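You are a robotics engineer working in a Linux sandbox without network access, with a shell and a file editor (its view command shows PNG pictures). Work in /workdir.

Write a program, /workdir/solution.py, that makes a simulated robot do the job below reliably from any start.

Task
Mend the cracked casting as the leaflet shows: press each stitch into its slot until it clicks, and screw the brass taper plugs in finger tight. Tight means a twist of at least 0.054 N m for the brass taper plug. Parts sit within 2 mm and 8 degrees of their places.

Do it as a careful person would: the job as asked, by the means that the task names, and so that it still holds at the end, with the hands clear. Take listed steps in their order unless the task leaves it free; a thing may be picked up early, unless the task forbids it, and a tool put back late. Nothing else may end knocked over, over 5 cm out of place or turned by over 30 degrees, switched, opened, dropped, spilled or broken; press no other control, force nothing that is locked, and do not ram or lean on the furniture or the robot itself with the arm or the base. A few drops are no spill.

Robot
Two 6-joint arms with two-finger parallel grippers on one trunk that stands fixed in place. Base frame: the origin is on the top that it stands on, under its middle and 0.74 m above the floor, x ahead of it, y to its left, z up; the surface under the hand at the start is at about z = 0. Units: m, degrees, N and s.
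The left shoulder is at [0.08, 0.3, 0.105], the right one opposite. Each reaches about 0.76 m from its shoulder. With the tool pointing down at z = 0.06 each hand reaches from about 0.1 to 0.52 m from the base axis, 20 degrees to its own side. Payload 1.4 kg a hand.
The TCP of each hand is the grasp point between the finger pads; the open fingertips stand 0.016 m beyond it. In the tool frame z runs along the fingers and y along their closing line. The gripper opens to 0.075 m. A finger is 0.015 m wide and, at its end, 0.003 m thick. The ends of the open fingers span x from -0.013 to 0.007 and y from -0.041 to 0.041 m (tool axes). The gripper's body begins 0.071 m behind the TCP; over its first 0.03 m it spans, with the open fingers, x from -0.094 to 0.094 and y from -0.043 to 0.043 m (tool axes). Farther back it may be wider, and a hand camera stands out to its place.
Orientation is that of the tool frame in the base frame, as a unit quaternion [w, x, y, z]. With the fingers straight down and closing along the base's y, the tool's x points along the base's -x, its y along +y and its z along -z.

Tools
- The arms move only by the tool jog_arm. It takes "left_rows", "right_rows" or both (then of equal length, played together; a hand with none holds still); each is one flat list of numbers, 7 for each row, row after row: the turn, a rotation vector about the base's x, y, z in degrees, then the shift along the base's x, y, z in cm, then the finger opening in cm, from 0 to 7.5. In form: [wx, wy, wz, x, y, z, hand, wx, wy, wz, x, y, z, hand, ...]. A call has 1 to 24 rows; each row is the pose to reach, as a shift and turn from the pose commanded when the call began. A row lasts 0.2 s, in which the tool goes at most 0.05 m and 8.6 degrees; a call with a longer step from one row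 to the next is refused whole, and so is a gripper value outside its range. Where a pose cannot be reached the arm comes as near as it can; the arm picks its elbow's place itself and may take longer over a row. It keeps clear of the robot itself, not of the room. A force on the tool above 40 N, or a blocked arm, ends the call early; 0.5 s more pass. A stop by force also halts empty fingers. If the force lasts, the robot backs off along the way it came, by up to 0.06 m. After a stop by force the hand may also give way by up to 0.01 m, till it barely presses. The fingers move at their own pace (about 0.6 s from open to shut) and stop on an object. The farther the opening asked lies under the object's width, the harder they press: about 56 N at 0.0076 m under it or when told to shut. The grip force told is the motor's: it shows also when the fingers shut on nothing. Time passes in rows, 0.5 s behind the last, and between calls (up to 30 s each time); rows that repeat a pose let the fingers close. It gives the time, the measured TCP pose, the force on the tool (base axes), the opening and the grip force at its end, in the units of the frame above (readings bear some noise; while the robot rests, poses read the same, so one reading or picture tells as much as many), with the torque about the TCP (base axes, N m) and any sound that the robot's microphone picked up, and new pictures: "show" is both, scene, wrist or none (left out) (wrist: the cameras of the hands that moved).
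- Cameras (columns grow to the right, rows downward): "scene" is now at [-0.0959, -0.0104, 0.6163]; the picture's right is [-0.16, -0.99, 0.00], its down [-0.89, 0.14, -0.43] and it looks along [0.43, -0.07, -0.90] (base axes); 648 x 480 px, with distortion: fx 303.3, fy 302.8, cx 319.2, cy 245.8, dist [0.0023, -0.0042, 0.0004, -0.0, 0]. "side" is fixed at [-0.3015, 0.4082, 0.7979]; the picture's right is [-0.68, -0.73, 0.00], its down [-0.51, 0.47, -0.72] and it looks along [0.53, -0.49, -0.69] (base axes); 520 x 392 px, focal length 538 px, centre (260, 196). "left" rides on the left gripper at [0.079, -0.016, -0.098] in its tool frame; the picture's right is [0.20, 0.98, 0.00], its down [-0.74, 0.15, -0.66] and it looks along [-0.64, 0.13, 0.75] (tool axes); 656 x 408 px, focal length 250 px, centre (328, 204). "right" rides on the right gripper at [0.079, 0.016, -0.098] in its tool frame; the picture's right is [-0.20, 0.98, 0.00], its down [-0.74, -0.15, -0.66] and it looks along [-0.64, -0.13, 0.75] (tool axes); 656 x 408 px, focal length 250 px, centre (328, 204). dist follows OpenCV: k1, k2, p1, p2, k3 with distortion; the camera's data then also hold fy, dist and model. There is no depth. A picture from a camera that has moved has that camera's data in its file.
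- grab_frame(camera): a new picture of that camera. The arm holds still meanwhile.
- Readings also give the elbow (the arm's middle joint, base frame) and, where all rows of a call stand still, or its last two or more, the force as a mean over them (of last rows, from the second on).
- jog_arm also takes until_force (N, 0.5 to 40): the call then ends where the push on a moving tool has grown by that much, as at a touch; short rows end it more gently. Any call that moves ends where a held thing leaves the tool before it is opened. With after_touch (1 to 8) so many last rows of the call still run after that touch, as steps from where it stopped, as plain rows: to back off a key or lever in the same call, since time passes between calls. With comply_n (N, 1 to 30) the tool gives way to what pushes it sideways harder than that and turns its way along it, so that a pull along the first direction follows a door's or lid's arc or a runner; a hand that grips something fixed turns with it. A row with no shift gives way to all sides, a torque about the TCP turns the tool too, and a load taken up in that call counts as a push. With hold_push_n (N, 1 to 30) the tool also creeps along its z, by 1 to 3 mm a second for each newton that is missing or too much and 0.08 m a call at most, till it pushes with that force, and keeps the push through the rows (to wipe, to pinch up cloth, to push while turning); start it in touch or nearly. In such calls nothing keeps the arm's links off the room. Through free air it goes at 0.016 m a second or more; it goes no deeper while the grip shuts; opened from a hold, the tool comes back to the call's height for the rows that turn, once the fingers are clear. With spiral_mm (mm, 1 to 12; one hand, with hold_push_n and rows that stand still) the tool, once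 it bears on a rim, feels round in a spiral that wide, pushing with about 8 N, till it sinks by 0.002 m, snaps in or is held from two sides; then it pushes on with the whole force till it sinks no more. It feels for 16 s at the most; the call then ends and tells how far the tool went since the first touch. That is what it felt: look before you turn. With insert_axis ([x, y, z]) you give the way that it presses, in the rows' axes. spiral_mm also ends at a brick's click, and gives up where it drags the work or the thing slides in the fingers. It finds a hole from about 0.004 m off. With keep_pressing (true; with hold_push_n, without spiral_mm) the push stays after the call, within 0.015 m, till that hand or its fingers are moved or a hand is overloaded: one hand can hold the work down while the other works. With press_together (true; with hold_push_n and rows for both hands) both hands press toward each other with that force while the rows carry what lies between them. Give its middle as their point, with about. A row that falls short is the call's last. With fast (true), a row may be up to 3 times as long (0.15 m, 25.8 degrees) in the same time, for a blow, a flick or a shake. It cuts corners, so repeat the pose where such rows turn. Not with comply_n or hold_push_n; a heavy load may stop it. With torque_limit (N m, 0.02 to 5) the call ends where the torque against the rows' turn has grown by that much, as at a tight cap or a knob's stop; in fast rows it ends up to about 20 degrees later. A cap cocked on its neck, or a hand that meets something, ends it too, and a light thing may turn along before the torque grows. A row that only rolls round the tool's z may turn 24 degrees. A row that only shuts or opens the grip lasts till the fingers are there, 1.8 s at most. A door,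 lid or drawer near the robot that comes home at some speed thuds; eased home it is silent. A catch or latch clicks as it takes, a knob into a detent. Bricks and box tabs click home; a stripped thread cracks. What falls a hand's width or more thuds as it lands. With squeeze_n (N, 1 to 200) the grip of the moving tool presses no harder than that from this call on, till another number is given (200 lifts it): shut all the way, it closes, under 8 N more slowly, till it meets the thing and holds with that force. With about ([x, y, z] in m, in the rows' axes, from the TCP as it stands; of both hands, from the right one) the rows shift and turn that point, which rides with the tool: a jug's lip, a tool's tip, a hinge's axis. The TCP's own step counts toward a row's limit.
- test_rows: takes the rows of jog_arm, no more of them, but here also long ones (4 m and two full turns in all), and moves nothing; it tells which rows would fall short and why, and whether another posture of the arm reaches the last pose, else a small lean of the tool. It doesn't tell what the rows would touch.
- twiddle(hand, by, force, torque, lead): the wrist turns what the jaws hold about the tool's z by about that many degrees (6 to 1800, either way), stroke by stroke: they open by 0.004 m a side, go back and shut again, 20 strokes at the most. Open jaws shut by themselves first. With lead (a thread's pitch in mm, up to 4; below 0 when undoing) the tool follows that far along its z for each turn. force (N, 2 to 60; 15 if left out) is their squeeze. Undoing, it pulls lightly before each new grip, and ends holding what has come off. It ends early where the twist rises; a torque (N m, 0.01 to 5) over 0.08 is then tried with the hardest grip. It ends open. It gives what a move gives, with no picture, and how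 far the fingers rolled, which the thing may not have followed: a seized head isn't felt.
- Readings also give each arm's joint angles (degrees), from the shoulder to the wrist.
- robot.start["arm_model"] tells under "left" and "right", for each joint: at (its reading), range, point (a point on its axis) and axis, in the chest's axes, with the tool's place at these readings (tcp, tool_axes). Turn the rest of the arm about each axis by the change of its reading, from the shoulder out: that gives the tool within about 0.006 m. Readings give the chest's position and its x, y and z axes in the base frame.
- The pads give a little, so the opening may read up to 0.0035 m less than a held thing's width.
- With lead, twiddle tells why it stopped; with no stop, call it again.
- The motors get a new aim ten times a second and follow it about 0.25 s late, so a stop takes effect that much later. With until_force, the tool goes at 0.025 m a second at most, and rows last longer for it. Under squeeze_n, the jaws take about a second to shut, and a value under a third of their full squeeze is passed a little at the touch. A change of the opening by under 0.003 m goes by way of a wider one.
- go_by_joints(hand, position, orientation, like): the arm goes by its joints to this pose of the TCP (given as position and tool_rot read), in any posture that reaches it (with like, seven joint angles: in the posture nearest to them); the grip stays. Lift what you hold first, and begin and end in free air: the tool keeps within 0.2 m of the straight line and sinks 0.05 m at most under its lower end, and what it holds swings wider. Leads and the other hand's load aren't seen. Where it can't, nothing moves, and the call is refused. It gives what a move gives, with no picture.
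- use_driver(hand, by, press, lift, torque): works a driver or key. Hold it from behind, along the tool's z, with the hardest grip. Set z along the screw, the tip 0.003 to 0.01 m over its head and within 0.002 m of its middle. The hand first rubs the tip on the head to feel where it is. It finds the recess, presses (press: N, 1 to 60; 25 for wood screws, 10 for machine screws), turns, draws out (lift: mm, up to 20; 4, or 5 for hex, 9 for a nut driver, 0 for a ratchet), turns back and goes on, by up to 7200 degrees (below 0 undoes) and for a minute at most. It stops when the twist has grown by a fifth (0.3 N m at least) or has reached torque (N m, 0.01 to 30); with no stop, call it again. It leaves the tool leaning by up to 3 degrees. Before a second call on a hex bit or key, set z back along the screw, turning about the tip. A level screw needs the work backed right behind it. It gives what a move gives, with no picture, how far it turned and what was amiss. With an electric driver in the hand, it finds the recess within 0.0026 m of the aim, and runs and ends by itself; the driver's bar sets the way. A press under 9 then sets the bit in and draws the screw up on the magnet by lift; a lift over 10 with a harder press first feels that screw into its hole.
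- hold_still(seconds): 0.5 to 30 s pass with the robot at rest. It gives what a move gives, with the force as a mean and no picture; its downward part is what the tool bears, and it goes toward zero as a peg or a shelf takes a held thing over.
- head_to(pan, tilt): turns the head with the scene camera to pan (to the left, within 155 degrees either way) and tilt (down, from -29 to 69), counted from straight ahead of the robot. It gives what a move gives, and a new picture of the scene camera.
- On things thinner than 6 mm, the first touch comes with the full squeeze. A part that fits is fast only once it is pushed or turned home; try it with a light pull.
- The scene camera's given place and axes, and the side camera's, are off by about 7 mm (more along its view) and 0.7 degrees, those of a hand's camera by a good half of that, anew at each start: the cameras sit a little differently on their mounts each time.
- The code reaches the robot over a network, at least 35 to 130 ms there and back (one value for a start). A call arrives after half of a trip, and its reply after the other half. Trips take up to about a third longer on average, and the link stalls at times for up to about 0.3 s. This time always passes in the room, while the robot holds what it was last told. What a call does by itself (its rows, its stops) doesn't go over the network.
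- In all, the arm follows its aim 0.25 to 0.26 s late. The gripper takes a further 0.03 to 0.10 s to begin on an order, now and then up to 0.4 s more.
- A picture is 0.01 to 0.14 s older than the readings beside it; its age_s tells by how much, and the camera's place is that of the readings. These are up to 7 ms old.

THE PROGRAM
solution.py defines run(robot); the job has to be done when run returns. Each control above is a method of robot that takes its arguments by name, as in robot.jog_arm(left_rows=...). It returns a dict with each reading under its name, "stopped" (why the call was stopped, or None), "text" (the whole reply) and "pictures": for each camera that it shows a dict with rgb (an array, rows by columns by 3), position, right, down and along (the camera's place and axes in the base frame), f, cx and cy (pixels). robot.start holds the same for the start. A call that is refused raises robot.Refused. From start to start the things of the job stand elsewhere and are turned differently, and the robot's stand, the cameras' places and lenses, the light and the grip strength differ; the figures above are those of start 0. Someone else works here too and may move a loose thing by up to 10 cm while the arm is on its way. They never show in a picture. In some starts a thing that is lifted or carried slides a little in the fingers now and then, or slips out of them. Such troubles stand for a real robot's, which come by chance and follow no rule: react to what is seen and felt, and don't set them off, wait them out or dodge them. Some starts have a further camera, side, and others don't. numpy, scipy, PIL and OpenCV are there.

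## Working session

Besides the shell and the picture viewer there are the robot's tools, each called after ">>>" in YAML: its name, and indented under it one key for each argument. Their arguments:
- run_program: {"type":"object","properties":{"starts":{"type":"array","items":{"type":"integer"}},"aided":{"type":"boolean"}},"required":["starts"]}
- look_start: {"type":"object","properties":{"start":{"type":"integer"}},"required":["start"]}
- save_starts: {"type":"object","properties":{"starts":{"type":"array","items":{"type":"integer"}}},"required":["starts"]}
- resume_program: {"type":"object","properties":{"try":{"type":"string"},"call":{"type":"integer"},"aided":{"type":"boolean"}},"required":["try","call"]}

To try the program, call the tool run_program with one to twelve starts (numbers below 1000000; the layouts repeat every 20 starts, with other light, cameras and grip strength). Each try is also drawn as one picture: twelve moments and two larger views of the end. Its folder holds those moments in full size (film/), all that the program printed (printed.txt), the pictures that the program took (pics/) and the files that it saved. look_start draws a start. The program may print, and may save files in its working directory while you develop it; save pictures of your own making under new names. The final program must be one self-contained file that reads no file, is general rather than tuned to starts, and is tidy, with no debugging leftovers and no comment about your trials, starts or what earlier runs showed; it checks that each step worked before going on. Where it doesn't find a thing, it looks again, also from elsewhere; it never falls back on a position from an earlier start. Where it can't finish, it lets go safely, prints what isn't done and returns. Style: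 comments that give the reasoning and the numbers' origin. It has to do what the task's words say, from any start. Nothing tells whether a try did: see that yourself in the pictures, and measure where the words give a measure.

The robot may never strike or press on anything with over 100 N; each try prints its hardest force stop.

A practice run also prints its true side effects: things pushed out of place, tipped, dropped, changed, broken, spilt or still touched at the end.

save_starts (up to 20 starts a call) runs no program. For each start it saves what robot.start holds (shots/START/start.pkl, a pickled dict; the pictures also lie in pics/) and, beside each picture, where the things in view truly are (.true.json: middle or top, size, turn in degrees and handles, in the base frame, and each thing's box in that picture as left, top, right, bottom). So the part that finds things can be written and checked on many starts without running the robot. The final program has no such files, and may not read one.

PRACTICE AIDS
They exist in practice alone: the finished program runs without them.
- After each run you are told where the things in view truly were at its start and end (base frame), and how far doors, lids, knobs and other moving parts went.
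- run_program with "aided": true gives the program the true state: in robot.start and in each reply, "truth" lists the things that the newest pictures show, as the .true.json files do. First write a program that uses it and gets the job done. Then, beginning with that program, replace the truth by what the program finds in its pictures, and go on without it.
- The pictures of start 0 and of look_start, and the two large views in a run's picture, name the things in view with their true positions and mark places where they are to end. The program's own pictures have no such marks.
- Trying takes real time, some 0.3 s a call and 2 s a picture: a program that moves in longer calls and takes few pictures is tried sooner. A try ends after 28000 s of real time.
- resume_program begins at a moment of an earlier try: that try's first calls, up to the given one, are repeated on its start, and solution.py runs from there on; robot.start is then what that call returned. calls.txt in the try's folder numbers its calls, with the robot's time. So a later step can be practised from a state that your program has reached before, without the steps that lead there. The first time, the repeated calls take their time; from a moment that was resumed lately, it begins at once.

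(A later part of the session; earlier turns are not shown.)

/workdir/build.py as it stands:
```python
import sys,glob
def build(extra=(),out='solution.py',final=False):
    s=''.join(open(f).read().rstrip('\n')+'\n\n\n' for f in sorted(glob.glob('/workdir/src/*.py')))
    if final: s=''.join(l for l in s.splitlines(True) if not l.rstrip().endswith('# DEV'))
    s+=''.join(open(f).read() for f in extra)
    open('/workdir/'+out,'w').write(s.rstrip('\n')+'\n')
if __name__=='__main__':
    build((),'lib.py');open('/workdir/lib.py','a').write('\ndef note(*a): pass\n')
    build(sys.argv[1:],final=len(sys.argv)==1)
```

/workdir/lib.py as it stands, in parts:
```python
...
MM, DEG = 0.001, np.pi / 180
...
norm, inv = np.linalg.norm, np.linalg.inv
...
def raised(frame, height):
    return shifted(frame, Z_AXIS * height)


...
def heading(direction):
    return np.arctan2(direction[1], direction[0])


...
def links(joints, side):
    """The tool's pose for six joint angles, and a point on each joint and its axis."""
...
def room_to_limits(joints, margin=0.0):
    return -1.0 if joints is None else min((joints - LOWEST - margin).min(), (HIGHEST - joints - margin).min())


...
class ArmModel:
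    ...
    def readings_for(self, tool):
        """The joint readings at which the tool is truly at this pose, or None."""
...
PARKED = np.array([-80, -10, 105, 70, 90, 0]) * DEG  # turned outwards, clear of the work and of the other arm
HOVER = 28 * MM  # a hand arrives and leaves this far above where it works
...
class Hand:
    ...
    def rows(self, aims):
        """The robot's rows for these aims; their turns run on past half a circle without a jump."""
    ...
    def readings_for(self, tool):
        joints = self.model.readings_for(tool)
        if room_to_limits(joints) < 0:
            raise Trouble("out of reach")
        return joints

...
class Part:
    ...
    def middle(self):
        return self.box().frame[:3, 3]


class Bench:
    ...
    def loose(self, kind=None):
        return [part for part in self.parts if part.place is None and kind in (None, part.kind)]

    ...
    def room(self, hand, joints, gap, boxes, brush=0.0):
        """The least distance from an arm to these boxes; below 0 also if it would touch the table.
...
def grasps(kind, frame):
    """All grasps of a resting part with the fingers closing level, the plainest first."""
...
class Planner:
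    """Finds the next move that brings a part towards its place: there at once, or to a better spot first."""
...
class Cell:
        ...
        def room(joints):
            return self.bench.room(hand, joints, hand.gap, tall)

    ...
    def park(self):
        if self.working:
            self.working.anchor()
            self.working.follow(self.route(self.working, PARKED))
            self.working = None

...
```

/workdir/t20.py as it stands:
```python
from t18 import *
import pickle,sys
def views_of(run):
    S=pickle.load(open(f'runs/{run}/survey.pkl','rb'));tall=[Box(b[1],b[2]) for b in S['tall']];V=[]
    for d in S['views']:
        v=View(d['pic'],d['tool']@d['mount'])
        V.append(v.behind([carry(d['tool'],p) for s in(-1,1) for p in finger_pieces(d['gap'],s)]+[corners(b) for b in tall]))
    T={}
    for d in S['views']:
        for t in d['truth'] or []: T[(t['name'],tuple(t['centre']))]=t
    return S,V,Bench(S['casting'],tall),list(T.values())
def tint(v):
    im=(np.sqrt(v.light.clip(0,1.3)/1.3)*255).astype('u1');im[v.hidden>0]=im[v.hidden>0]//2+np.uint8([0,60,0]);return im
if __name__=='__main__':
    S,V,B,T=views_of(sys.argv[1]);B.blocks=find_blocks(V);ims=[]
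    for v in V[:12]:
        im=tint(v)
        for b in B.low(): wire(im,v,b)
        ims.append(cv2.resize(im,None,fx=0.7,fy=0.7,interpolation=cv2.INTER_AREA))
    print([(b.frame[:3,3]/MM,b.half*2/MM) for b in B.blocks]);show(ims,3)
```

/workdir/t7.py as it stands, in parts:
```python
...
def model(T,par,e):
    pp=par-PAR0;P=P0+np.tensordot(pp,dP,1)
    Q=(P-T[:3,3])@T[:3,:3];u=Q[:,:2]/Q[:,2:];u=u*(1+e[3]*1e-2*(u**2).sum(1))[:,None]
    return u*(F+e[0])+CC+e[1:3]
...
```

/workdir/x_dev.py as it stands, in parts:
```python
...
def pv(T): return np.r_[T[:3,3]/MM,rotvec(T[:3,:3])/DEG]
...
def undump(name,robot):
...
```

```bash
cd /workdir && cat nt.sh x_dev.py e13.py; ls runs/026_start23; ./nt.sh 026_start23 "MOVE|TROUBLE|survey|WITHDRAW|DUMP" 220; tail -20 runs/026_start23/printed.txt
```

```text
#!/bin/bash
# nt.sh run pattern
grep -E "$2" runs/$1/notes.txt | sed -E 's/np.float64\(([0-9.]+)\)/\1/g; s/stopped in row ([0-9]+) \(([a-z]+) hand\): the force on the tool changed.*got/touch \1/; s/ +/ /g; s/[()'"'"',]//g' | cut -c1-${3:-200}
# ---- dev
import pickle,os,time
np.set_printoptions(precision=1,suppress=True,linewidth=200)
NOTES=[]
def note(*a):
    s=' '.join(('%.1f'%x if isinstance(x,(float,np.floating)) else str(x)) for x in a)
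    with open('notes.txt','a') as f: f.write('%5.0f %s\n'%(CLOCK[0],s))
CLOCK=[0];TRUTH={}
_take=Hand.take
def take(self,reply):
    CLOCK[0]=reply['time_s']
    if reply.get('truth'): TRUTH['now']=reply['truth']
    if reply.get('stopped') or reply.get('heard'): note('   reply',reply.get('stopped'),reply.get('heard'))
    return _take(self,reply)
Hand.take=take
def vec(T): return np.r_[T[:3,3]/MM,rotvec(T[:3,:3]@DOWN)/DEG]
def pv(T): return np.r_[T[:3,3]/MM,rotvec(T[:3,:3])/DEG]
PICS=[]
_pic=Hand.picture
def picture(self):
    p=_pic(self);PICS.append(dict(pic={k:v for k,v in p.items()},tool=self.where(),mount=self.mount,gap=self.gap,side=self.side,truth=self.reply.get('truth'),t=CLOCK[0]));return p
Hand.picture=picture
def plain(o):
    if isinstance(o,Box): return ('Box',o.frame,o.half)
    if isinstance(o,(list,tuple)): return [plain(x) for x in o]
    return o
DOWN4=pose(rotation=DOWN)
NAME={'long':'long stitch','medium':'medium stitch','short':'short stitch','plug':'brass taper plug'}
def true_of(frame,part):
    c=part_box(part.kind,frame).frame[:3,3]
    L=[t for t in TRUTH.get('now',[]) if t['name']==NAME[part.kind]]
    s='| me %s'%(c/MM)
    if not L: return s
    t=min(L,key=lambda t:norm(t['centre']-c))
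    return s+' true %s y%d t%d'%(np.array(t['centre'])/MM,t['yaw'],t['tilt'])
def dump(job,name):
    rb=job.robot;job.robot=None;R=[h.reply for h in job.hands]
    for h in job.hands: h.robot=None;h.reply={k:v for k,v in h.reply.items() if k!='pictures'}
    import copyreg
    def enc(o):
        if isinstance(o,(Box,Held,Move,Grasp,Ease)): return ('@nt',type(o).__name__,[enc(x) for x in o])
        if isinstance(o,(Job,Hand,ArmModel,Bench,Part)):
            if id(o) in seen: return ('@ref',id(o))
            seen.add(id(o));return ('@obj',type(o).__name__,id(o),{k:enc(v) for k,v in o.__dict__.items()})
        if isinstance(o,list): return [enc(x) for x in o]
        return o
    seen=set();pickle.dump((CALLS[0],enc(job)),open(name,'wb'));note('DUMP',name,'call',CALLS[0])
    job.robot=rb
    for h,r in zip(job.hands,R): h.robot=rb;h.reply=r
def undump(name,robot):
    seen={}
    def dec(o):
        if isinstance(o,list): return [dec(x) for x in o]
        if isinstance(o,tuple) and o and isinstance(o[0],str):
            if o[0]=='@nt': return globals()[o[1]](*[dec(x) for x in o[2]])
            if o[0]=='@ref': return seen[o[1]]
            if o[0]=='@obj':
                x=seen[o[2]]=object.__new__(globals()[o[1]]);x.__dict__.update({k:dec(v) for k,v in o[3].items()});return x
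        return o
    n,d=pickle.load(open(name,'rb'));job=dec(d);job.robot=robot;CALLS[0]=n
    for h in job.hands: h.robot=robot
    return job
CALLS=[0]
class Counted:
    def __init__(s,r): s.r=r
    def __getattr__(s,k):
        a=getattr(s.r,k)
        if k in('start','Refused'): return a
        def f(**kw):
            CALLS[0]+=1;return a(**kw)
        return f
_fill=Job.fill
def fill(self,index):
    dump(self,'fill%d.pkl'%index);return _fill(self,index)
Job.fill=fill
_run=run
def run(robot):
    try: _run(Counted(robot))
    finally:
        pickle.dump([{k:v for k,v in d.items() if k!='pic'}|{'pic':{k:v for k,v in d['pic'].items() if k!='rgb'}} for d in PICS],open('pics.pkl','wb'))
SPECIAL={0:[(197,-40),(161,-255)],1:[(391,-38),(382,14),(199,-314,9),(170,-252,8)],2:[(268,-366)],3:[(326,274),(124,-336)],4:[(324,151),(242,-470)],
10:[(370,157),(336,-419),(173,-430)],11:[(354,265),(458,-33)],12:[(256,1)],14:[(255,-444)],17:[(138,-221),(152,-379)],18:[(224,123)],19:[(125,-60),(119,-124),(130,-499)]}
def _run(robot):
    lay=int(os.getcwd().split('start')[-1].split('/')[0])%20 if 'start' in os.getcwd() else None
    if lay is None:
        T=[t for t in robot.start['truth'] if t['name'] in NAME.values()]
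        lay=max(SPECIAL,key=lambda k:sum(any(norm(np.array(t['centre'][:2])/MM-p)<3 for t in T) for p in LAY[k]))
    note('LAYOUT',lay)
    job=Job(robot)
    try:
        job.find_big_things()
        job.hands=[h for h in job.hands if job.calibrate(h)]
        job.survey()
        loose=Bench.loose
        for sp in SPECIAL[lay]:
            part=min(job.bench.loose(),key=lambda p:norm(p.middle()[:2]/MM-sp[:2]))
            others=[p for p in job.bench.loose(part.kind) if p is not part and support(job.bench,p.middle())<=BLOCK_HEIGHT]
            Bench.loose=lambda s,kind=None:[p for p in loose(s,kind) if kind is None or p not in others]
            used=[p.place for p in job.bench.placed()]
            idx=sp[2] if len(sp)>2 else next(k for k,(kind,_) in enumerate(PLACES) if kind==part.kind and k not in used)
            try: job.fill(idx)
            except Trouble as t:
                note('FAILED',t);job.let_go()
            Bench.loose=loose
    except (Trouble,robot.Refused) as t: note('STOPPED',t);job.let_go()
    job.park()
LAY= {0: [(337, 109), (334, -74), (127, 45), (345, -296), (197, -40), (327, -477), (259, 193), (161, -255), (184, 214), (125, -222)], 1: [(189, -167), (199, -314), (186, -83), (170, -252), (197, -7), (233, -581), (391, -38), (383, -139), (382, 14), (204, -472)], 2: [(246, -4), (464, -244), (414, 53), (424, -227), (205, 157), (268, -366), (446, -1), (242, -415), (425, 172), (271, -393)], 3: [(326, 274), (350, -195), (139, 202), (124, -336), (127, 114), (129, -123), (192, 64), (129, -11), (349, 181), (337, -319)], 4: [(173, -68), (205, -611), (272, 132), (335, -237), (185, 28), (341, -508), (360, -293), (242, -470), (324, 151), (160, -509)], 5: [(387, 125), (176, 6), (349, -349), (396, 43), (358, 189), (411, -187), (260, 220), (226, -554)], 6: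 [(368, 219), (331, -516), (440, 88), (425, -398), (247, 62), (225, -484), (239, -214), (276, -331), (390, -27), (430, -446)], 7: [(315, 210), (393, -200), (212, 119), (256, -526), (186, -134), (375, -505), (403, -112), (384, -264), (182, -33), (327, -462)], 8: [(234, -277), (459, -455), (226, -66), (240, -607), (305, 132), (294, -421), (338, 45), (455, -247), (386, 96), (304, -645)], 9: [(199, 5), (383, -401), (177, -85), (192, -533), (361, 93), (354, -600), (384, -70), (229, -560), (391, -210), (359, -445)], 10: [(131, -101), (223, -560), (342, 85), (310, -344), (370, 157), (336, -419), (140, -24), (144, -335), (134, -160), (173, -430)], 11: [(227, 130), (458, -33), (354, 265), (453, -78), (244, -4), (235, -276), (225, -228), (308, -274), (446, 79), (432, -340)], 12: [(248, 202), (415, -347), (223, 48), (256, 1), (446, -174), (258, -296), (341, 241), (425, -428), (460, -22), (278, -421)], 13: [(438, -152), (252, -241), (413, -38), (310, -370), (303, 183), (455, -350), (264, -39), (388, -592), (221, -76), (244, -576)], 14: [(244, 102), (223, -360), (357, 166), (285, -509), (264, 28), (452, -330), (248, -66), (331, -235), (436, -138), (255, -444)], 15: [(388, 146), (394, -325), (397, -6), (371, -398), (175, -50), (196, -270), (205, 219), (176, -229), (359, 90), (241, -531)], 16: [(402, 85), (168, -191), (175, 29), (367, -514), (261, 202), (400, -341), (413, 10), (251, -532), (372, 15), (371, -280)], 17: [(138, -221), (160, -485), (127, -33), (152, -379), (334, 49), (358, -298), (352, -73), (202, -366), (349, -173)], 18: [(348, 224), (400, -464), (369, 14), (221, -431), (206, 39), (354, -404), (224, 123), (208, -490), (296, 204), (192, -229)], 19: [(125, -60), (362, -496), (320, 82), (174, -620), (254, 110), (354, -417), (119, -124), (130, -499), (154, 40)]}
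calls.txt
fill0.pkl
fill5.pkl
film
film.png
notes.txt
pics
pics.pkl
printed.txt
solution.py
 164 survey 12 [long 0.84 short 0.83 plug 0.8 plug 0.79 medium 0.79 plug 0.79 short 0.78 plug 0.77 medium 0.77 plug 0.73]
 164 DUMP fill0.pkl call 97
 164 MOVE 0 long left insert 8.0 [322.3 269.9 25.5 -0.1 -0.1 -39.8] [240.8 17.1 49.3 -0. 0. -0.2]
 220 DUMP fill5.pkl call 135
 220 MOVE 5 plug left set down 4.5 [ 117.3 -327.9 38.4 -45.6 -32.4 -102. ] [ 374.6 57.9 38.5 -49.7 -28.7 -111.7]
 226 TROUBLE the arm was held up
 258 survey 4 [short 0.83 plug 0.8 plug 0.79 medium 0.79 plug 0.79 short 0.78 medium 0.77 plug 0.73 plug 0.63]
 258 MOVE 5 plug left set down 4.5 [ 111.6 -327.6 38.7 -29.4 -41.3 -66.5] [ 374.6 57.9 38.5 -49.7 -28.7 -111.7]
 274 TROUBLE the arm was held up
Traceback (most recent call last):
  File "solution.py", line 2145, in run
    try: _run(Counted(robot))
         ~~~~^^^^^^^^^^^^^^^^
  File "solution.py", line 2172, in _run
    except (Trouble,robot.Refused) as t: note('STOPPED',t);job.let_go()
                                                           ~~~~~~~~~~^^
  File "solution.py", line 1997, in let_go
    hand.rise(height)
    ~~~~~~~~~^^^^^^^^
  File "solution.py", line 785, in rise
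    self.line(raised(self.goal, height), step)
    ~~~~~~~~~^^^^^^^^^^^^^^^^^^^^^^^^^^^^^^^^^
  File "solution.py", line 782, in line
    raise Trouble("the hand was held up")
<run_path>.Trouble: the hand was held up
```

```bash
cd /workdir && wc -l runs/026_start23/calls.txt; tail -60 runs/026_start23/calls.txt | cut -c1-330; cat off.py t25.py t26.py t36.py t37.py
```

```text
240 runs/026_start23/calls.txt
181 238.6 s jog_arm
182 242.2 s jog_arm
183 243.1 s jog_arm
184 246.1 s jog_arm
185 247.1 s jog_arm
186 249.7 s jog_arm
187 250.7 s jog_arm
188 255.7 s jog_arm
189 256.9 s jog_arm
190 257.8 s jog_arm
191 258.4 s test_rows
192 258.4 s test_rows
193 258.5 s test_rows
194 258.5 s test_rows
195 258.6 s test_rows
196 258.6 s test_rows
197 258.7 s test_rows
198 258.7 s test_rows
199 258.8 s test_rows
200 258.9 s test_rows
201 258.9 s test_rows
202 259.0 s test_rows
203 259.0 s test_rows
204 259.1 s test_rows
205 259.1 s test_rows
206 259.2 s test_rows
207 259.3 s test_rows
208 259.3 s test_rows
209 259.4 s test_rows
210 259.4 s test_rows
211 259.5 s test_rows
212 259.6 s test_rows
213 259.6 s test_rows
214 259.7 s test_rows
215 259.8 s test_rows
216 259.8 s test_rows
217 259.9 s test_rows
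218 259.9 s test_rows
219 260.0 s test_rows
220 260.1 s test_rows
221 260.1 s test_rows
222 260.2 s test_rows
223 260.2 s test_rows
224 260.3 s test_rows
225 260.4 s test_rows
226 260.4 s test_rows
227 260.5 s test_rows
228 260.6 s test_rows
229 260.6 s test_rows
230 260.7 s test_rows
231 260.7 s test_rows
232 265.6 s jog_arm
233 270.6 s jog_arm
234 274.0 s jog_arm
235 274.9 s jog_arm
236 275.8 s jog_arm
237 276.7 s jog_arm
238 277.5 s jog_arm
239 278.4 s jog_arm
240 279.2 s jog_arm
from solution import *
import solution as S
from dev import show
S.note=lambda *a:None
def refused(self,path):
    out=set();b=arm_base(self.side)
    for k,q in enumerate(path):
        P=carry(links(q,self.side)[0],BODY_POINTS)
        if distance_to_rod(P,0*Z_AXIS,Z_AXIS)<0.033 or distance_to_rod(P,b*[1,1,0],b)<0.062: out.add(k)
    return out
Hand.refused=refused
def plan_view(B,extra=(),sc=1.0):
    im=np.full((int(620*sc),int(1300*sc),3),235,np.uint8)
    px=lambda P:np.int32(np.c_[(0.52-P[:,1])*1000*sc,(0.62-P[:,0])*1000*sc])
    for s in B.bare: cv2.circle(im,tuple(px(s[None])[0]),1,(150,150,150),-1)
    for boxes,c in ((B.tall,(200,200,255)),(B.low(),(190,220,170)),(BASE_PLATES,(120,120,120))):
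        for b in boxes: cv2.fillConvexPoly(im,cv2.convexHull(px(corners(b))),c)
    for p in B.parts: cv2.fillConvexPoly(im,cv2.convexHull(px(corners(p.box()))),{'long':(220,0,0),'medium':(0,0,220),'short':(230,200,0),'plug':(140,90,0)}[p.kind])
    for P in extra:
        for q in px(P): cv2.circle(im,tuple(q),1,(0,0,0),-1)
    return im
def why(job,part,idx):
    pl=Planner(job.bench,job.hands,part,idx)
    for g in grasps(part.kind,part.frame):
        L=[]
        for h in pl.hands:
            tool=part.frame@g.tool;J=[h.model.readings_for(raised(tool,z)) for z in (0,HOVER)]
            if min(room_to_limits(j) for j in J)<0: L.append('%s -'%h.name[0]);continue
            L.append('%s lim%3.0f elbow%3.0f room%5.1f %s'%(h.name[0],min(room_to_limits(j) for j in J)/DEG,J[0][2]/DEG,job.bench.room(h,J[0],opening_for(g,TIGHT),pl.boxes)/MM,'' if h.may_stand(tool) else 'guard'))
        if any(len(l)>3 for l in L): print('xyz'[np.argmax(abs(g.closing))],'%4.0f %4.1f'%(np.arcsin(-(part.frame@g.tool)[2,0])/DEG,g.cost),L)
from off import *
import time,sys,os
np.set_printoptions(precision=0,suppress=True,linewidth=170)
class R:
    start=pickle.load(open('shots/0/start.pkl','rb'))
def bench_of(run):
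    f=f'v/bench_{run}.pkl'
    if os.path.exists(f) and not os.environ.get('FRESH'): return pickle.load(open(f,'rb'))
    if run<'02':
        from t20 import views_of
        S_,V,B0,T=views_of(run)
    else:
        from t36 import survey_views
        job=undump(f'runs/{run}/fill0.pkl',None);V=survey_views(run,job);B0=job.bench
    B=Bench(B0.casting,[Box(*b) for b in B0.tall]);B.blocks=find_blocks(V);B.bare=find_bare_spots(V);B.parts=find_parts(B,V)
    pickle.dump(B,open(f,'wb'));return B
def tell(m,frame):
    T=frame@m.grasp.tool;T2=m.target@m.grasp.tool;p=lambda T:np.arcsin(-T[2,0])/DEG
    return '%s%s%d%s'%(m.hand.name[0],'-' if m.way=='drag' else 'xyz'[np.argmax(abs(m.grasp.closing))],p(T),{ROOMY:'',TIGHT:'t',SNUG:'S',WEDGED:'W',SHUT:'DRAG'}[m.ease])+('' if m.way=='insert' else '>%d@%d,%d'%(p(T2),*m.target[:2,3]/MM))
def play(B):
    job=Job(R);job.bench=B
    for idx,(kind,_) in enumerate(PLACES):
        L=[];t=time.time()
        for n in range(5):
            m=job.choose(idx)
            if m is None: L.append('NONE%s'%([p.middle()/MM for p in B.loose(kind)]));break
            part=m.part;L.append(('*' if part.kind!=kind else '')+tell(m,part.frame))
            if m.way=='insert':
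                part.place=idx;part.frame=place_frame(B,idx,0.016 if kind!='plug' else 0.0135);break
            part.frame=at_rest(part.kind,m.target)
        print(kind[0]+':'+' '.join(L)+('(%.0fs)'%(time.time()-t) if time.time()-t>3 else ''),end=' | ')
    print()
RUNS=['018_start10']+['019_start%d'%i for i in (20,22,23,24,34)]+['025_start%d'%i for i in (0,5,6,7,9,11,15)]
if __name__=='__main__':
  for r in sys.argv[1:] or RUNS:
    B=bench_of(r);print(r,len(B.parts),end=' ');play(B)
import sys,glob,json
from solution import *
from dev import show,pic
def views(run):
    P=pickle.load(open(f'runs/{run}/pics.pkl','rb'))
    F=[f for f in sorted(glob.glob(f'runs/{run}/pics/*.png'),key=lambda f:int(f.split('/')[-1].split('_')[0])) if 'scene' not in f and '/000_' not in f]
    assert len(F)==len(P),(len(F),len(P))
    for d,f in zip(P,F): d['file']=f
    return P
def view_of(d):
    p=dict(d['pic']);p['rgb']=cv2.imread(d['file'])[:,:,::-1].copy();return View(p,d['tool']@d['mount']),p['rgb']
def overlay(rgb,v,items,box,z=4):
    x0,y0,x1,y1=box;im=cv2.resize(rgb[y0:y1,x0:x1],None,fx=z,fy=z,interpolation=cv2.INTER_CUBIC)
    for shape,frame in items:
        pts,out=shape.contour(v,frame);px=v.project(carry(frame,pts));a,ok=find_edges(v,shape,px,out,2)
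        for p,o,aa,k in zip(px,out,a,ok):
            cv2.circle(im,tuple(np.int32((p-[x0,y0]+0.5)*z)),1,(0,255,0) if k and abs(aa)<0.8 else (255,0,255) if k else (0,0,0),-1)
    return im
if __name__=='__main__':
    P=views('021_start9');job=undump('runs/021_start9/fill5.pkl',None);B=job.bench
    d=[d for d in P if d['t']>609][0];v,rgb=view_of(d)
    v=v.behind([carry(d['tool'],p) for s in(-1,1) for p in finger_pieces(d['gap'],s)])
    shapes=[mouths(PLACES[6:])]+[part_shape(k,p-Z_AXIS*SLOT_DEPTH) for k,p in PLACES[:5]]
    fit=fit_pose([(v,s) for s in shapes],B.casting,spread(10,3),(8,5,3,2,2));print(fit.matched,fit.in_sight)
    show([overlay(rgb,v,[(s,fit.frame) for s in shapes],(130,60,560,330),3)],1)
from off import *
from t26 import views,view_of
from t35 import crops
def survey_views(run,job):
    P=views(run);t=[float(l.split()[0]) for l in open(f'runs/{run}/notes.txt') if ' survey ' in l or 'DUMP fill0' in l];t1=[float(l.split()[0]) for l in open(f'runs/{run}/notes.txt') if 'DUMP fill0' in l][0]
    n=[int(l.split()[2]) for l in open(f'runs/{run}/notes.txt') if ' survey ' in l and float(l.split()[0])<=t1][-1]
    P=[d for d in P if d['t']<t1+1][-n:];V=[]
    for d in P:
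        v=view_of(d)[0]
        V.append(v.behind([carry(d['tool'],p) for s in(-1,1) for p in finger_pieces(d['gap'],s)]+[corners(b) for b in job.bench.tall]))
    return V
if __name__=='__main__':
  ims=[]
  for run in ('025_start0','025_start11','025_start5','025_start6','025_start7','025_start9','025_start15'):
    job=undump(f'runs/{run}/fill0.pkl',None);V=survey_views(run,job)
    old=job.bench.blocks;new=find_blocks(V)
    print(run,[(b.frame[:3,3]/MM,'%.1f'%(heading(b.frame[:3,0])/DEG),b.half*2/MM) for b in new],[(b.frame[:3,3]/MM) for b in old])
    if run[-2:] in('t0','11'):
        job=undump(f'runs/{run}/fill2.pkl',None);job.bench.blocks=new
        ims+=crops(run,job,job.bench.loose('medium')[0],2)
  show(ims,3)
from t25 import *
from t20 import views_of
def crop(v,B,p,half=0.05,n=400):
    rgb=(np.sqrt(v.light.clip(0,1.3)/1.3)*255).astype('u1');c=p.middle()
    px=v.project(c);r=half*250/v.depth(c);z=n/(2*r)
    M=np.array([[z,0,n/2-z*px[0]],[0,z,n/2-z*px[1]]]);im=cv2.warpAffine(rgb,M,(n,n),flags=cv2.INTER_CUBIC)
    for b,col in [(b,(255,0,0)) for b in B.low()]+[(p.box(),(0,255,0))]:
        C=corners(b)
        if v.depth(C).min()<0.02: continue
        Q=v.project(C)@M[:,:2].T+M[:,2]
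        for i in range(8):
            for j in range(i):
                if bin(i^j).count('1')==1: cv2.line(im,tuple(np.int32(Q[i])),tuple(np.int32(Q[j])),col,1)
    return im
if __name__=='__main__':
  ims=[]
  for run,at in (('018_start10',(338,-419)),('019_start20',(159,-261))):
    B=bench_of(run);V=views_of(run)[1];p=min(B.parts,key=lambda p:norm(p.middle()[:2]/MM-at))
    L=[v for v in V if v.depth(p.middle())>0.05 and v.shows(v.project(p.middle()[None]),20)[0]];L.sort(key=lambda v:norm(v.camera[:3,3]-p.middle()))
    ims+=[crop(v,B,p) for v in L[:3]]
    im=plan_view(B,sc=2);q=np.int32([(0.52-at[1]/1e3)*2e3,(0.62-at[0]/1e3)*2e3]);ims.append(cv2.getRectSubPix(im,(400,400),tuple(map(float,q))))
    print(distances(corners(p.box()),B.low()).min()/MM,p.frame[:3,2])
  show(ims,4)
```

View /workdir/runs/026_start23/film.png

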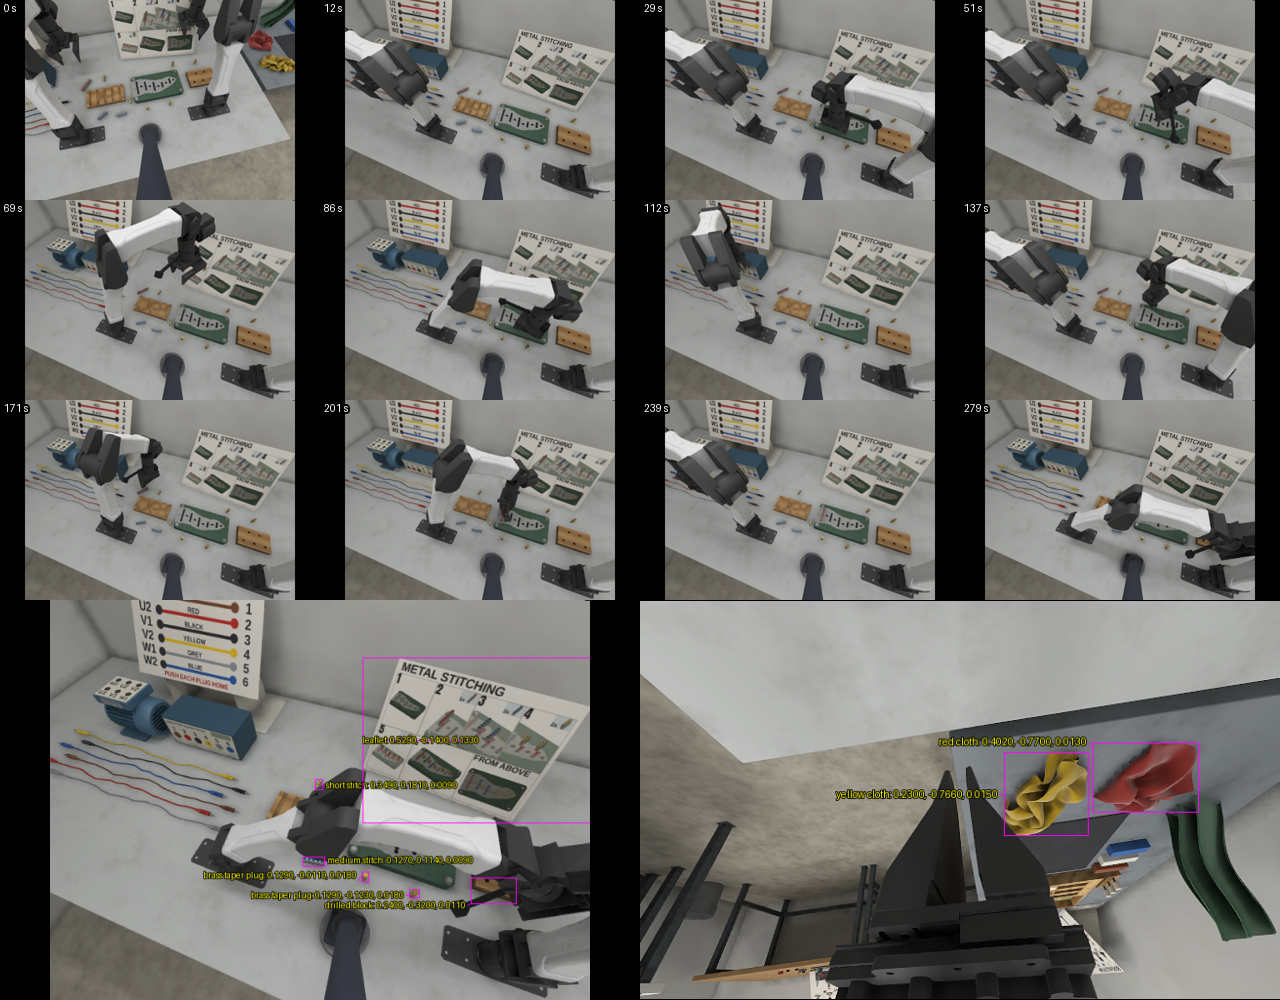

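```bash
cd /workdir && sed -n 130,182p runs/026_start23/calls.txt | tr '\n' ';'; echo; grep -n "" runs/026_start23/notes.txt | sed -n '/DUMP fill5/,$p' | cut -c1-200
```

```text
130 213.2 s jog_arm;131 214.4 s jog_arm;132 215.5 s jog_arm;133 217.6 s jog_arm;134 218.9 s jog_arm;135 219.7 s go_by_joints;136 219.8 s test_rows;137 219.9 s test_rows;138 220.0 s test_rows;139 220.0 s test_rows;140 220.1 s test_rows;141 220.1 s test_rows;142 220.2 s test_rows;143 220.2 s test_rows;144 220.3 s test_rows;145 220.3 s test_rows;146 220.4 s test_rows;147 220.5 s test_rows;148 220.5 s test_rows;149 220.6 s test_rows;150 220.6 s test_rows;151 220.7 s test_rows;152 220.7 s test_rows;153 220.8 s test_rows;154 220.9 s test_rows;155 220.9 s test_rows;156 221.0 s test_rows;157 221.1 s test_rows;158 221.1 s test_rows;159 221.2 s test_rows;160 221.2 s test_rows;161 221.3 s test_rows;162 221.3 s test_rows;163 221.4 s test_rows;164 221.5 s test_rows;165 221.5 s test_rows;166 221.6 s test_rows;167 221.7 s test_rows;168 221.7 s test_rows;169 221.8 s test_rows;170 221.9 s test_rows;171 221.9 s test_rows;172 222.0 s test_rows;173 222.0 s test_rows;174 222.1 s test_rows;175 226.3 s jog_arm;176 227.2 s jog_arm;177 228.6 s jog_arm;178 229.4 s go_by_joints;179 229.5 s test_rows;180 234.6 s jog_arm;181 238.6 s jog_arm;182 242.2 s jog_arm;
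64:  220 DUMP fill5.pkl call 135
65:  220 MOVE 5 plug left set down 4.5 [ 117.3 -327.9   38.4  -45.6  -32.4 -102. ] [ 374.6   57.9   38.5  -49.7  -28.7 -111.7]
66:  226 TROUBLE the arm was held up
67:  243 casting right 19 19 [0. 0. 0. 0. 0. 0.]
68:  247 casting right 0 0 [0. 0. 0. 0. 0. 0.]
69:  251 casting right 0 0 [0. 0. 0. 0. 0. 0.]
70:  258 casting right 193 193 [-0.5  0.4  0.  -0.  -0.1  0. ]
71:  258 survey 4 [('short', np.float64(0.83)), ('plug', np.float64(0.8)), ('plug', np.float64(0.79)), ('medium', np.float64(0.79)), ('plug', np.float64(0.79)), ('short', np.float64(0.78)), ('medium',
72:  258 MOVE 5 plug left set down 4.5 [ 111.6 -327.6   38.7  -29.4  -41.3  -66.5] [ 374.6   57.9   38.5  -49.7  -28.7 -111.7]
73:  274 TROUBLE the arm was held up
74:  276 FAILED the hand was held up
75:  278 STOPPED the hand was held up
```

```bash
cd /workdir && cp -r src src_old3 && cat > e14.py <<'EOF'
def run(robot):
    print(robot.start['text'])
    print([k for k in robot.start])
EOF
python3 build.py x_dev.py e14.py
```

```text
(no output)
```

>>> resume_program:
  try: "026_start23"
  call: 234
  aided: true

```text
start 23: the program ran to its end; ended at 274 s after 0 calls; force stops 0; side effects: none; picture: runs/027_start23/film.png
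truly, at the start (base frame, m): long stitch middle [0.326, 0.274, 0.009], turned -130.0 degrees; brass taper plug middle [0.35, -0.195, 0.018], turned 178.0 degrees; medium stitch middle [0.139, 0.202, 0.009], turned 31.0 degrees; brass taper plug middle [0.124, -0.336, 0.018], turned 40.0 degrees; medium stitch middle [0.127, 0.114, 0.009], turned 8.0 degrees; brass taper plug middle [0.129, -0.123, 0.018], turned 42.0 degrees; short stitch middle [0.192, 0.064, 0.009], turned -86.0 degrees; brass taper plug middle [0.129, -0.011, 0.018], turned 56.0 degrees; short stitch middle [0.349, 0.181, 0.009], turned 80.0 degrees; brass taper plug middle [0.337, -0.319, 0.018], turned -68.0 degrees; drilled block middle [0.24, -0.32, 0.011], turned -90.0 degrees; black plug middle [0.253, 0.381, 0.006], turned 179.0 degrees; leaflet middle [0.529, -0.14, 0.133], turned -96.0 degrees; yellow plug middle [0.285, 0.437, 0.006], turned 179.0 degrees; grooved block middle [0.24, 0.18, 0.01], turned -90.0 degrees; brown plug middle [0.189, 0.381, 0.006], turned 179.0 degrees
truly, at the end (base frame, m): long stitch middle [0.244, 0.018, 0.025], turned -90.0 degrees; brass taper plug middle [0.35, -0.195, 0.018], turned 178.0 degrees; medium stitch middle [0.139, 0.202, 0.009], turned 31.0 degrees; brass taper plug middle [0.124, -0.336, 0.018], turned 40.0 degrees; medium stitch middle [0.127, 0.114, 0.009], turned 8.0 degrees; brass taper plug middle [0.129, -0.123, 0.018], turned 42.0 degrees; short stitch middle [0.192, 0.064, 0.009], turned -86.0 degrees; brass taper plug middle [0.129, -0.011, 0.018], turned 56.0 degrees; short stitch middle [0.349, 0.181, 0.009], turned 80.0 degrees; brass taper plug middle [0.337, -0.319, 0.018], turned -68.0 degrees; drilled block middle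 [0.24, -0.32, 0.011], turned -90.0 degrees; yellow cloth middle [0.23, -0.766, 0.015], its own corners [[0.179, -0.763, 0.001], [0.183, -0.844, 0.001], [0.272, -0.78, 0.001], [0.232, -0.673, 0.001]], 25% lying open; leaflet middle [0.529, -0.14, 0.133], turned -96.0 degrees; red cloth middle [0.402, -0.77, 0.013], its own corners [[0.39, -0.79, 0.001], [0.481, -0.83, 0.012], [0.487, -0.788, 0.024], [0.411, -0.727, 0.001]], 30% lying open
time_s: 274.0
left_position: [0.1571, -0.3115, 0.1102]
left_tool_rot: [0.336, 0.502, 0.754, -0.258]
left_force: [-1.2, 7.9, -1.6]
left_moment: [0.08, 0.01, -0.04]
left_finger_gap: 0.019
left_gripper_force: 0.0
left_joint angles: [82.6, 46.8, 0.0, 54.1, 29.5, 98.8, 11.2]
left_elbow: [0.0869, 0.0889, 0.2861]
left hand out of reach, approached as far as the arm can: row 14 (row 14: the arm would meet the other arm; short by 0.008 m and 1.0 degrees)
right_position: [0.1018, -0.5329, 0.16]
right_tool_rot: [0.098, 0.642, 0.756, -0.078]
right_force: [-0.2, -0.2, -0.4]
right_moment: [0.02, -0.03, -0.03]
right_finger_gap: 0.0095
right_gripper_force: 0.1
right_joint angles: [-80.2, -10.8, 0.0, 105.6, 70.8, 89.6, 0.4]
right_elbow: [0.055, -0.2709, 0.364]
left joints allow a turn about the tool's z of: [0.0, -60.0]
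chest position: [0.0001, -0.0, 0.1052]
chest axes: [[1.0, 0.0, 0.0], [0.0, 1.0, 0.0], [0.0, 0.0, 1.0]]
head pan, tilt: [20.1, 57.9]
['stopped', 'text', 'time_s', 'left_position', 'left_tool_rot', 'left_force', 'left_moment', 'left_finger_gap', 'left_gripper_force', 'left_joint angles', 'left_elbow', 'left hand out of reach, approached as far as the arm can', 'right_position', 'right_tool_rot', 'right_force', 'right_moment', 'right_finger_gap', 'right_gripper_force', 'right_joint angles', 'right_elbow', "left joints allow a turn about the tool's z of", 'chest position', 'chest axes', 'head pan, tilt', 'truth', 'pictures', 'arm_model']
```

```bash
cd /workdir && cat > e14.py <<'EOF'
def ask(hand,tool):
    poses=[hand.model.readings_for(raised(tool,z)) for z in (HOVER,HOVER/2,0)]
    if any(j is None for j in poses): return None
    via=np.r_[poses[0][0],PARKED[1:]]
    path=[*np.linspace(hand.joints,via,7)[1:],*np.linspace(via,poses[0],6)[1:],poses[1],poses[2]]
    return hand.robot.test_rows(**hand.rows([links(j,hand.side)[0] for j in path]))['text']
def run(robot):
    job=undump('/workdir/runs/026_start23/fill5.pkl',robot)
    part=min(job.bench.loose(),key=lambda p:norm(p.middle()[:2]/MM-(124,-336)))
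    print(pv(part.frame),job.working.name,[h.joints/DEG for h in job.hands])
    job.park()
    pl=Planner(job.bench,job.hands,part,5)
    global PITCHES
    PITCHES=np.array([0,15,-15,30,-30,-37,40,48,53,-45])*DEG
    for h in job.hands:
        for g in grasps(part.kind,part.frame):
            tool=part.frame@g.tool;J=[h.model.readings_for(raised(tool,z)) for z in (0,HOVER)]
            lim=min(room_to_limits(j) for j in J)
            if lim<-3*DEG: continue
            print(h.name,'pitch %.0f yaw %.0f lim %.0f room %.1f'%(g.pitch/DEG,heading(tool[:3,1])/DEG,lim/DEG,job.bench.room(h,J[0],21*MM,pl.boxes)/MM),(J[0]/DEG).round(),ask(h,tool)[:260])
EOF
python3 build.py x_dev.py e14.py
```

```text
(no output)
```

>>> resume_program:
  try: "026_start23"
  call: 135
  aided: true

```text
start 23: the program ran to its end; ended at 228 s after 39 calls; force stops 0; side effects: none; picture: runs/028_start23/film.png
truly, at the start (base frame, m): long stitch middle [0.326, 0.274, 0.009], turned -130.0 degrees; brass taper plug middle [0.35, -0.195, 0.018], turned 178.0 degrees; medium stitch middle [0.139, 0.202, 0.009], turned 31.0 degrees; brass taper plug middle [0.124, -0.336, 0.018], turned 40.0 degrees; medium stitch middle [0.127, 0.114, 0.009], turned 8.0 degrees; brass taper plug middle [0.129, -0.123, 0.018], turned 42.0 degrees; short stitch middle [0.192, 0.064, 0.009], turned -86.0 degrees; brass taper plug middle [0.129, -0.011, 0.018], turned 56.0 degrees; short stitch middle [0.349, 0.181, 0.009], turned 80.0 degrees; brass taper plug middle [0.337, -0.319, 0.018], turned -68.0 degrees; drilled block middle [0.24, -0.32, 0.011], turned -90.0 degrees; black plug middle [0.253, 0.381, 0.006], turned 179.0 degrees; leaflet middle [0.529, -0.14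, 0.133], turned -96.0 degrees; yellow plug middle [0.285, 0.437, 0.006], turned 179.0 degrees; grooved block middle [0.24, 0.18, 0.01], turned -90.0 degrees; brown plug middle [0.189, 0.381, 0.006], turned 179.0 degrees
truly, at the end (base frame, m): long stitch middle [0.244, 0.018, 0.025], turned -90.0 degrees; brass taper plug middle [0.35, -0.195, 0.018], turned 178.0 degrees; medium stitch middle [0.139, 0.202, 0.009], turned 31.0 degrees; brass taper plug middle [0.124, -0.336, 0.018], turned 40.0 degrees; medium stitch middle [0.127, 0.114, 0.009], turned 8.0 degrees; brass taper plug middle [0.129, -0.123, 0.018], turned 42.0 degrees; short stitch middle [0.192, 0.064, 0.009], turned -86.0 degrees; brass taper plug middle [0.129, -0.011, 0.018], turned 56.0 degrees; short stitch middle [0.349, 0.181, 0.009], turned 80.0 degrees; brass taper plug middle [0.337, -0.319, 0.018], turned -68.0 degrees; blue plug middle [0.221, 0.437, 0.006], turned 179.0 degrees; brown plug middle [0.189, 0.381, 0.006], turned 179.0 degrees; yellow plug middle [0.285, 0.437, 0.006], turned 179.0 degrees; black plug middle [0.253, 0.381, 0.006], turned 179.0 degrees; drilled block middle [0.24, -0.32, 0.011], turned -90.0 degrees; yellow cloth middle [0.23, -0.766, 0.015], its own corners [[0.179, -0.763, 0.001], [0.183, -0.844, 0.001], [0.272, -0.78, 0.001], [0.232, -0.673, 0.001]], 25% lying open
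the last pose from here; it does with the tool turned by [-4.0, 15.0, 1.0] degrees about the base axes)
right pitch -45 yaw -79 lim 2 room -4.3 [-146.   -8.  158.   72.   75.   13.] right hand would fall short: row 10, 11, 12, 13 (row 10: the arm would meet the robot's body; short by 0.052 m and 12.0 degrees; no clear posture reaches the last pose from here)
right pitch -45 yaw 161 lim 9 room -6.5 [ 45.   4. 147.  71. 109. -23.] right hand would fall short: row 11, 12, 13 (row 11: the arm would meet the robot's body; short by 0.047 m and 17.0 degrees; no clear posture reaches the last pose from here; it does with the tool turned by [-9.0, 10.0, -7.0] degrees about the base axes)
right pitch -45 yaw -19 lim 8 room 4.7 [-86.   8. 143.  72.  76.  13.] right hand would fall short: row 10, 11, 12, 13 (row 10: the arm would meet the robot's body; short by 0.028 m and 8.0 degrees; no clear posture reaches the last pose from here)
right pitch -45 yaw -139 lim 4 room -15.9 [115. -11. 161.  74. 102. -16.] right hand would fall short: row 6, 7, 8, 9, 10, 11, 12, 13 (row 6: the arm would meet the robot's body; short by 0.063 m and 15.0 degrees; no clear posture reaches the last pose from here)
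right pitch -45 yaw 41 lim 5 room -6.3 [-42.  17. 132.  76.  87.   1.] right hand would fall short: row 12, 13 (row 12: the arm would meet the robot's body; short by 0.009 m and 0.0 degrees; no clear posture reaches the last pose from here; it does with the tool turned by [-7.0, 7.0, 11.0] degrees about the base axes)
left pitch 48 yaw -19 lim 27 room 2.9 [ 81.  55.  51.  24.  67. -19.] left hand would fall short: row 10, 11, 12, 13 (row 10: the arm would meet the other arm; short by 0.033 m and 4.0 degrees; no clear posture reaches the last pose from here)
left pitch 48 yaw 41 lim 4 room 3.9 [ 91.  63.  35.  38. 118.  32.] left hand would fall short: row 9, 10, 11, 12, 13 (row 9: the arm would meet the other arm; short by 0.034 m and 5.0 degrees; no clear posture reaches the last pose from here)
left pitch 53 yaw -19 lim 40 room -0.1 [ 80.  51.  62.  12.  64. -18.] left hand would fall short: row 10, 11, 12, 13 (row 10: the arm would meet the other arm; short by 0.015 m and 2.0 degrees; no clear posture reaches the last pose from here)
left pitch 53 yaw 41 lim 26 room -5.6 [ 92.  57.  50.  25. 121.  30.] left hand would fall short: row 9, 10, 11, 12, 13 (row 9: the arm would meet the other arm; short by 0.008 m and 1.0 degrees; no clear posture reaches the last pose from here)
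```

```bash
cd /workdir && grep -E "^right" runs/028_start23/printed.txt | sed -E 's/right hand would fall short: //; s/the arm would meet the robot.s body/BODY/; s/no clear posture reaches the last pose from here//; s/it does with the tool turned by/LEAN/; s/degrees about the base axes//' | cut -c1-190; head -3 runs/028_start23/printed.txt | cut -c1-200
```

```text
right pitch 0 yaw 101 lim 12 room 7.5 [-13. -38. 149.  69.  91. -28.] row 11, 12, 13 (row 11: BODY; short by 0.043 m and 7.0 degrees; ; LEAN [15.0, 26.0, -1.0] )
right pitch 0 yaw -79 lim -2 room 10.0 [-62. -58. 153.  85.  92. 103.] row 10, 11, 12, 13 (row 10: BODY; short by 0.004 m and 2.0 degrees; )
right pitch 0 yaw 161 lim 6 room 5.9 [  6. -47. 151.  76.  91. -69.] row 11, 12, 13 (row 11: BODY; short by 0.021 m and 8.0 degrees; ; LEAN [8.0, 29.0, -1.0] )
right pitch 0 yaw -19 lim 8 room 5.9 [-56. -44. 150.  74.  92.  49.] row 11, 12, 13 (row 11: BODY; short by 0.035 m and 9.0 degrees; )
right pitch 0 yaw 41 lim 13 room 5.9 [-36. -36. 148.  69.  92.  10.] row 11, 12, 13 (row 11: BODY; short by 0.024 m and 2.0 degrees; ; LEAN [0.0, 15.0, 0.0] )
right pitch 15 yaw 101 lim 11 room 7.4 [-30. -55. 152.  72.  82. -44.] row 11, 12, 13 (row 11: BODY; short by 0.035 m and 8.0 degrees; )
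right pitch -15 yaw 101 lim 11 room 8.7 [ -6. -19. 144.  70.  96. -21.] row 11, 12, 13 (row 11: BODY; short by 0.04 m and 8.0 degrees; ; LEAN [14.0, 26.0, -6.0] )
right pitch -15 yaw -79 lim -2 room 9.8 [-115.  -52.  156.   84.   80.   50.] row 10, 11, 12, 13 (row 10: BODY; short by 0.029 m and 7.0 degrees; )
right pitch 15 yaw 161 lim 2 room 4.2 [ -31.  -48.  150.   81.   77. -106.] row 11, 12, 13 (row 11: BODY; short by 0.024 m and 14.0 degrees; ; LEAN [8.0, 28.0, 7.0] )
right pitch -15 yaw 161 lim 7 room 5.6 [ 28. -33. 151.  74. 101. -46.] row 11, 12, 13 (row 11: BODY; short by 0.026 m and 7.0 degrees; ; LEAN [-15.0, 25.0, -6.0] )
right pitch 15 yaw -19 lim 4 room 5.4 [-24. -50. 151.  78. 106.  81.] row 11, 12, 13 (row 11: BODY; short by 0.033 m and 15.0 degrees; )
right pitch -15 yaw -19 lim 9 room 5.2 [-73. -28. 149.  72.  83.  31.] row 11, 12, 13 (row 11: BODY; short by 0.034 m and 7.0 degrees; )
right pitch 15 yaw 41 lim 13 room 4.2 [-26. -56. 152.  70.  97.  18.] row 11, 12, 13 (row 11: BODY; short by 0.031 m and 3.0 degrees; )
right pitch -15 yaw 41 lim 11 room 6.9 [-39. -18. 143.  69.  89.   6.] row 11, 12, 13 (row 11: BODY; short by 0.018 m and 3.0 degrees; ; LEAN [-10.0, 10.0, 4.0] )
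right pitch 30 yaw 101 lim 1 room 8.6 [-73. -60. 154.  82.  62. -87.] row 10, 11, 12, 13 (row 10: BODY; short by 0.013 m and 6.0 degrees; )
right pitch -30 yaw 101 lim 9 room 10.0 [ -3.  -1. 139.  72.  98. -16.] row 11, 12, 13 (row 11: BODY; short by 0.025 m and 7.0 degrees; ; LEAN [12.0, 25.0, -11.0] )
right pitch -30 yaw -79 lim 1 room 8.6 [-137.  -32.  158.   79.   76.   25.] row 10, 11, 12, 13 (row 10: BODY; short by 0.046 m and 9.0 degrees; )
right pitch -30 yaw 161 lim 8 room 5.0 [ 40. -15. 150.  72. 106. -32.] row 11, 12, 13 (row 11: BODY; short by 0.028 m and 9.0 degrees; ; LEAN [-16.0, 23.0, -10.0] )
right pitch -30 yaw -19 lim 9 room 4.9 [-82. -10. 146.  71.  79.  20.] row 11, 12, 13 (row 11: BODY; short by 0.03 m and 7.0 degrees; )
right pitch 30 yaw 41 lim 5 room 3.4 [ 11. -70. 155.  79. 117.  52.] row 11, 12, 13 (row 11: BODY; short by 0.042 m and 13.0 degrees; )
right pitch -30 yaw 41 lim 8 room 6.6 [-41.   0. 138.  72.  88.   3.] row 11, 12, 13 (row 11: BODY; short by 0.008 m and 2.0 degrees; ; LEAN [-9.0, 9.0, 8.0] )
right pitch -37 yaw 101 lim 7 room -4.0 [ -2.   7. 137.  73.  99. -14.] row 11, 12, 13 (row 11: BODY; short by 0.018 m and 5.0 degrees; ; LEAN [5.0, 13.0, -6.0] )
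right pitch -37 yaw -79 lim 3 room 4.6 [-142.  -21.  158.   76.   75.   19.] row 10, 11, 12, 13 (row 10: BODY; short by 0.046 m and 10.0 degrees; )
right pitch -37 yaw 161 lim 8 room 1.9 [ 43.  -6. 149.  71. 107. -27.] row 11, 12, 13 (row 11: BODY; short by 0.026 m and 7.0 degrees; ; LEAN [-8.0, 11.0, -6.0] )
right pitch -37 yaw -19 lim 8 room 4.9 [-84.  -2. 145.  71.  77.  17.] row 10, 11, 12, 13 (row 10: BODY; short by 0.013 m and 3.0 degrees; )
right pitch -37 yaw -139 lim -1 room -2.5 [112. -25. 161.  79. 102. -20.] row 6, 7, 8, 9, 10, 11, 12, 13 (row 6: BODY; short by 0.051 m and 12.0 degrees; )
right pitch -37 yaw 41 lim 7 room -0.2 [-42.   8. 135.  74.  87.   2.] row 11, 12, 13 (row 11: BODY; short by 0.004 m and 1.0 degrees; ; LEAN [-8.0, 8.0, 9.0] )
right pitch -45 yaw 101 lim 5 room -16.4 [ -1.  16. 134.  75.  99. -12.] row 11, 12, 13 (row 11: BODY; short by 0.011 m and 4.0 degrees; ; LEAN [-4.0, 15.0, 1.0] )
right pitch -45 yaw -79 lim 2 room -4.3 [-146.   -8.  158.   72.   75.   13.] row 10, 11, 12, 13 (row 10: BODY; short by 0.052 m and 12.0 degrees; )
right pitch -45 yaw 161 lim 9 room -6.5 [ 45.   4. 147.  71. 109. -23.] row 11, 12, 13 (row 11: BODY; short by 0.047 m and 17.0 degrees; ; LEAN [-9.0, 10.0, -7.0] )
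right pitch -45 yaw -19 lim 8 room 4.7 [-86.   8. 143.  72.  76.  13.] row 10, 11, 12, 13 (row 10: BODY; short by 0.028 m and 8.0 degrees; )
right pitch -45 yaw -139 lim 4 room -15.9 [115. -11. 161.  74. 102. -16.] row 6, 7, 8, 9, 10, 11, 12, 13 (row 6: BODY; short by 0.063 m and 15.0 degrees; )
right pitch -45 yaw 41 lim 5 room -6.3 [-42.  17. 132.  76.  87.   1.] row 12, 13 (row 12: BODY; short by 0.009 m and 0.0 degrees; ; LEAN [-7.0, 7.0, 11.0] )
[ 114.3 -336.6   -0.1   -0.2    0.    10.6] left [array([-80.4, -10.4, 105.5,  70.3,  89.8,   0. ]), array([51.3, 19.4, 92.8, 65.6, 86.7, 51.5])]
right pitch 0 yaw 101 lim 12 room 7.5 [-13. -38. 149.  69.  91. -28.] right hand would fall short: row 11, 12, 13 (row 11: the arm would meet the robot's body; short by 0.043 m and 7.0 degrees; no cle
right pitch 0 yaw -79 lim -2 room 10.0 [-62. -58. 153.  85.  92. 103.] right hand would fall short: row 10, 11, 12, 13 (row 10: the arm would meet the robot's body; short by 0.004 m and 2.0 degrees; n
```

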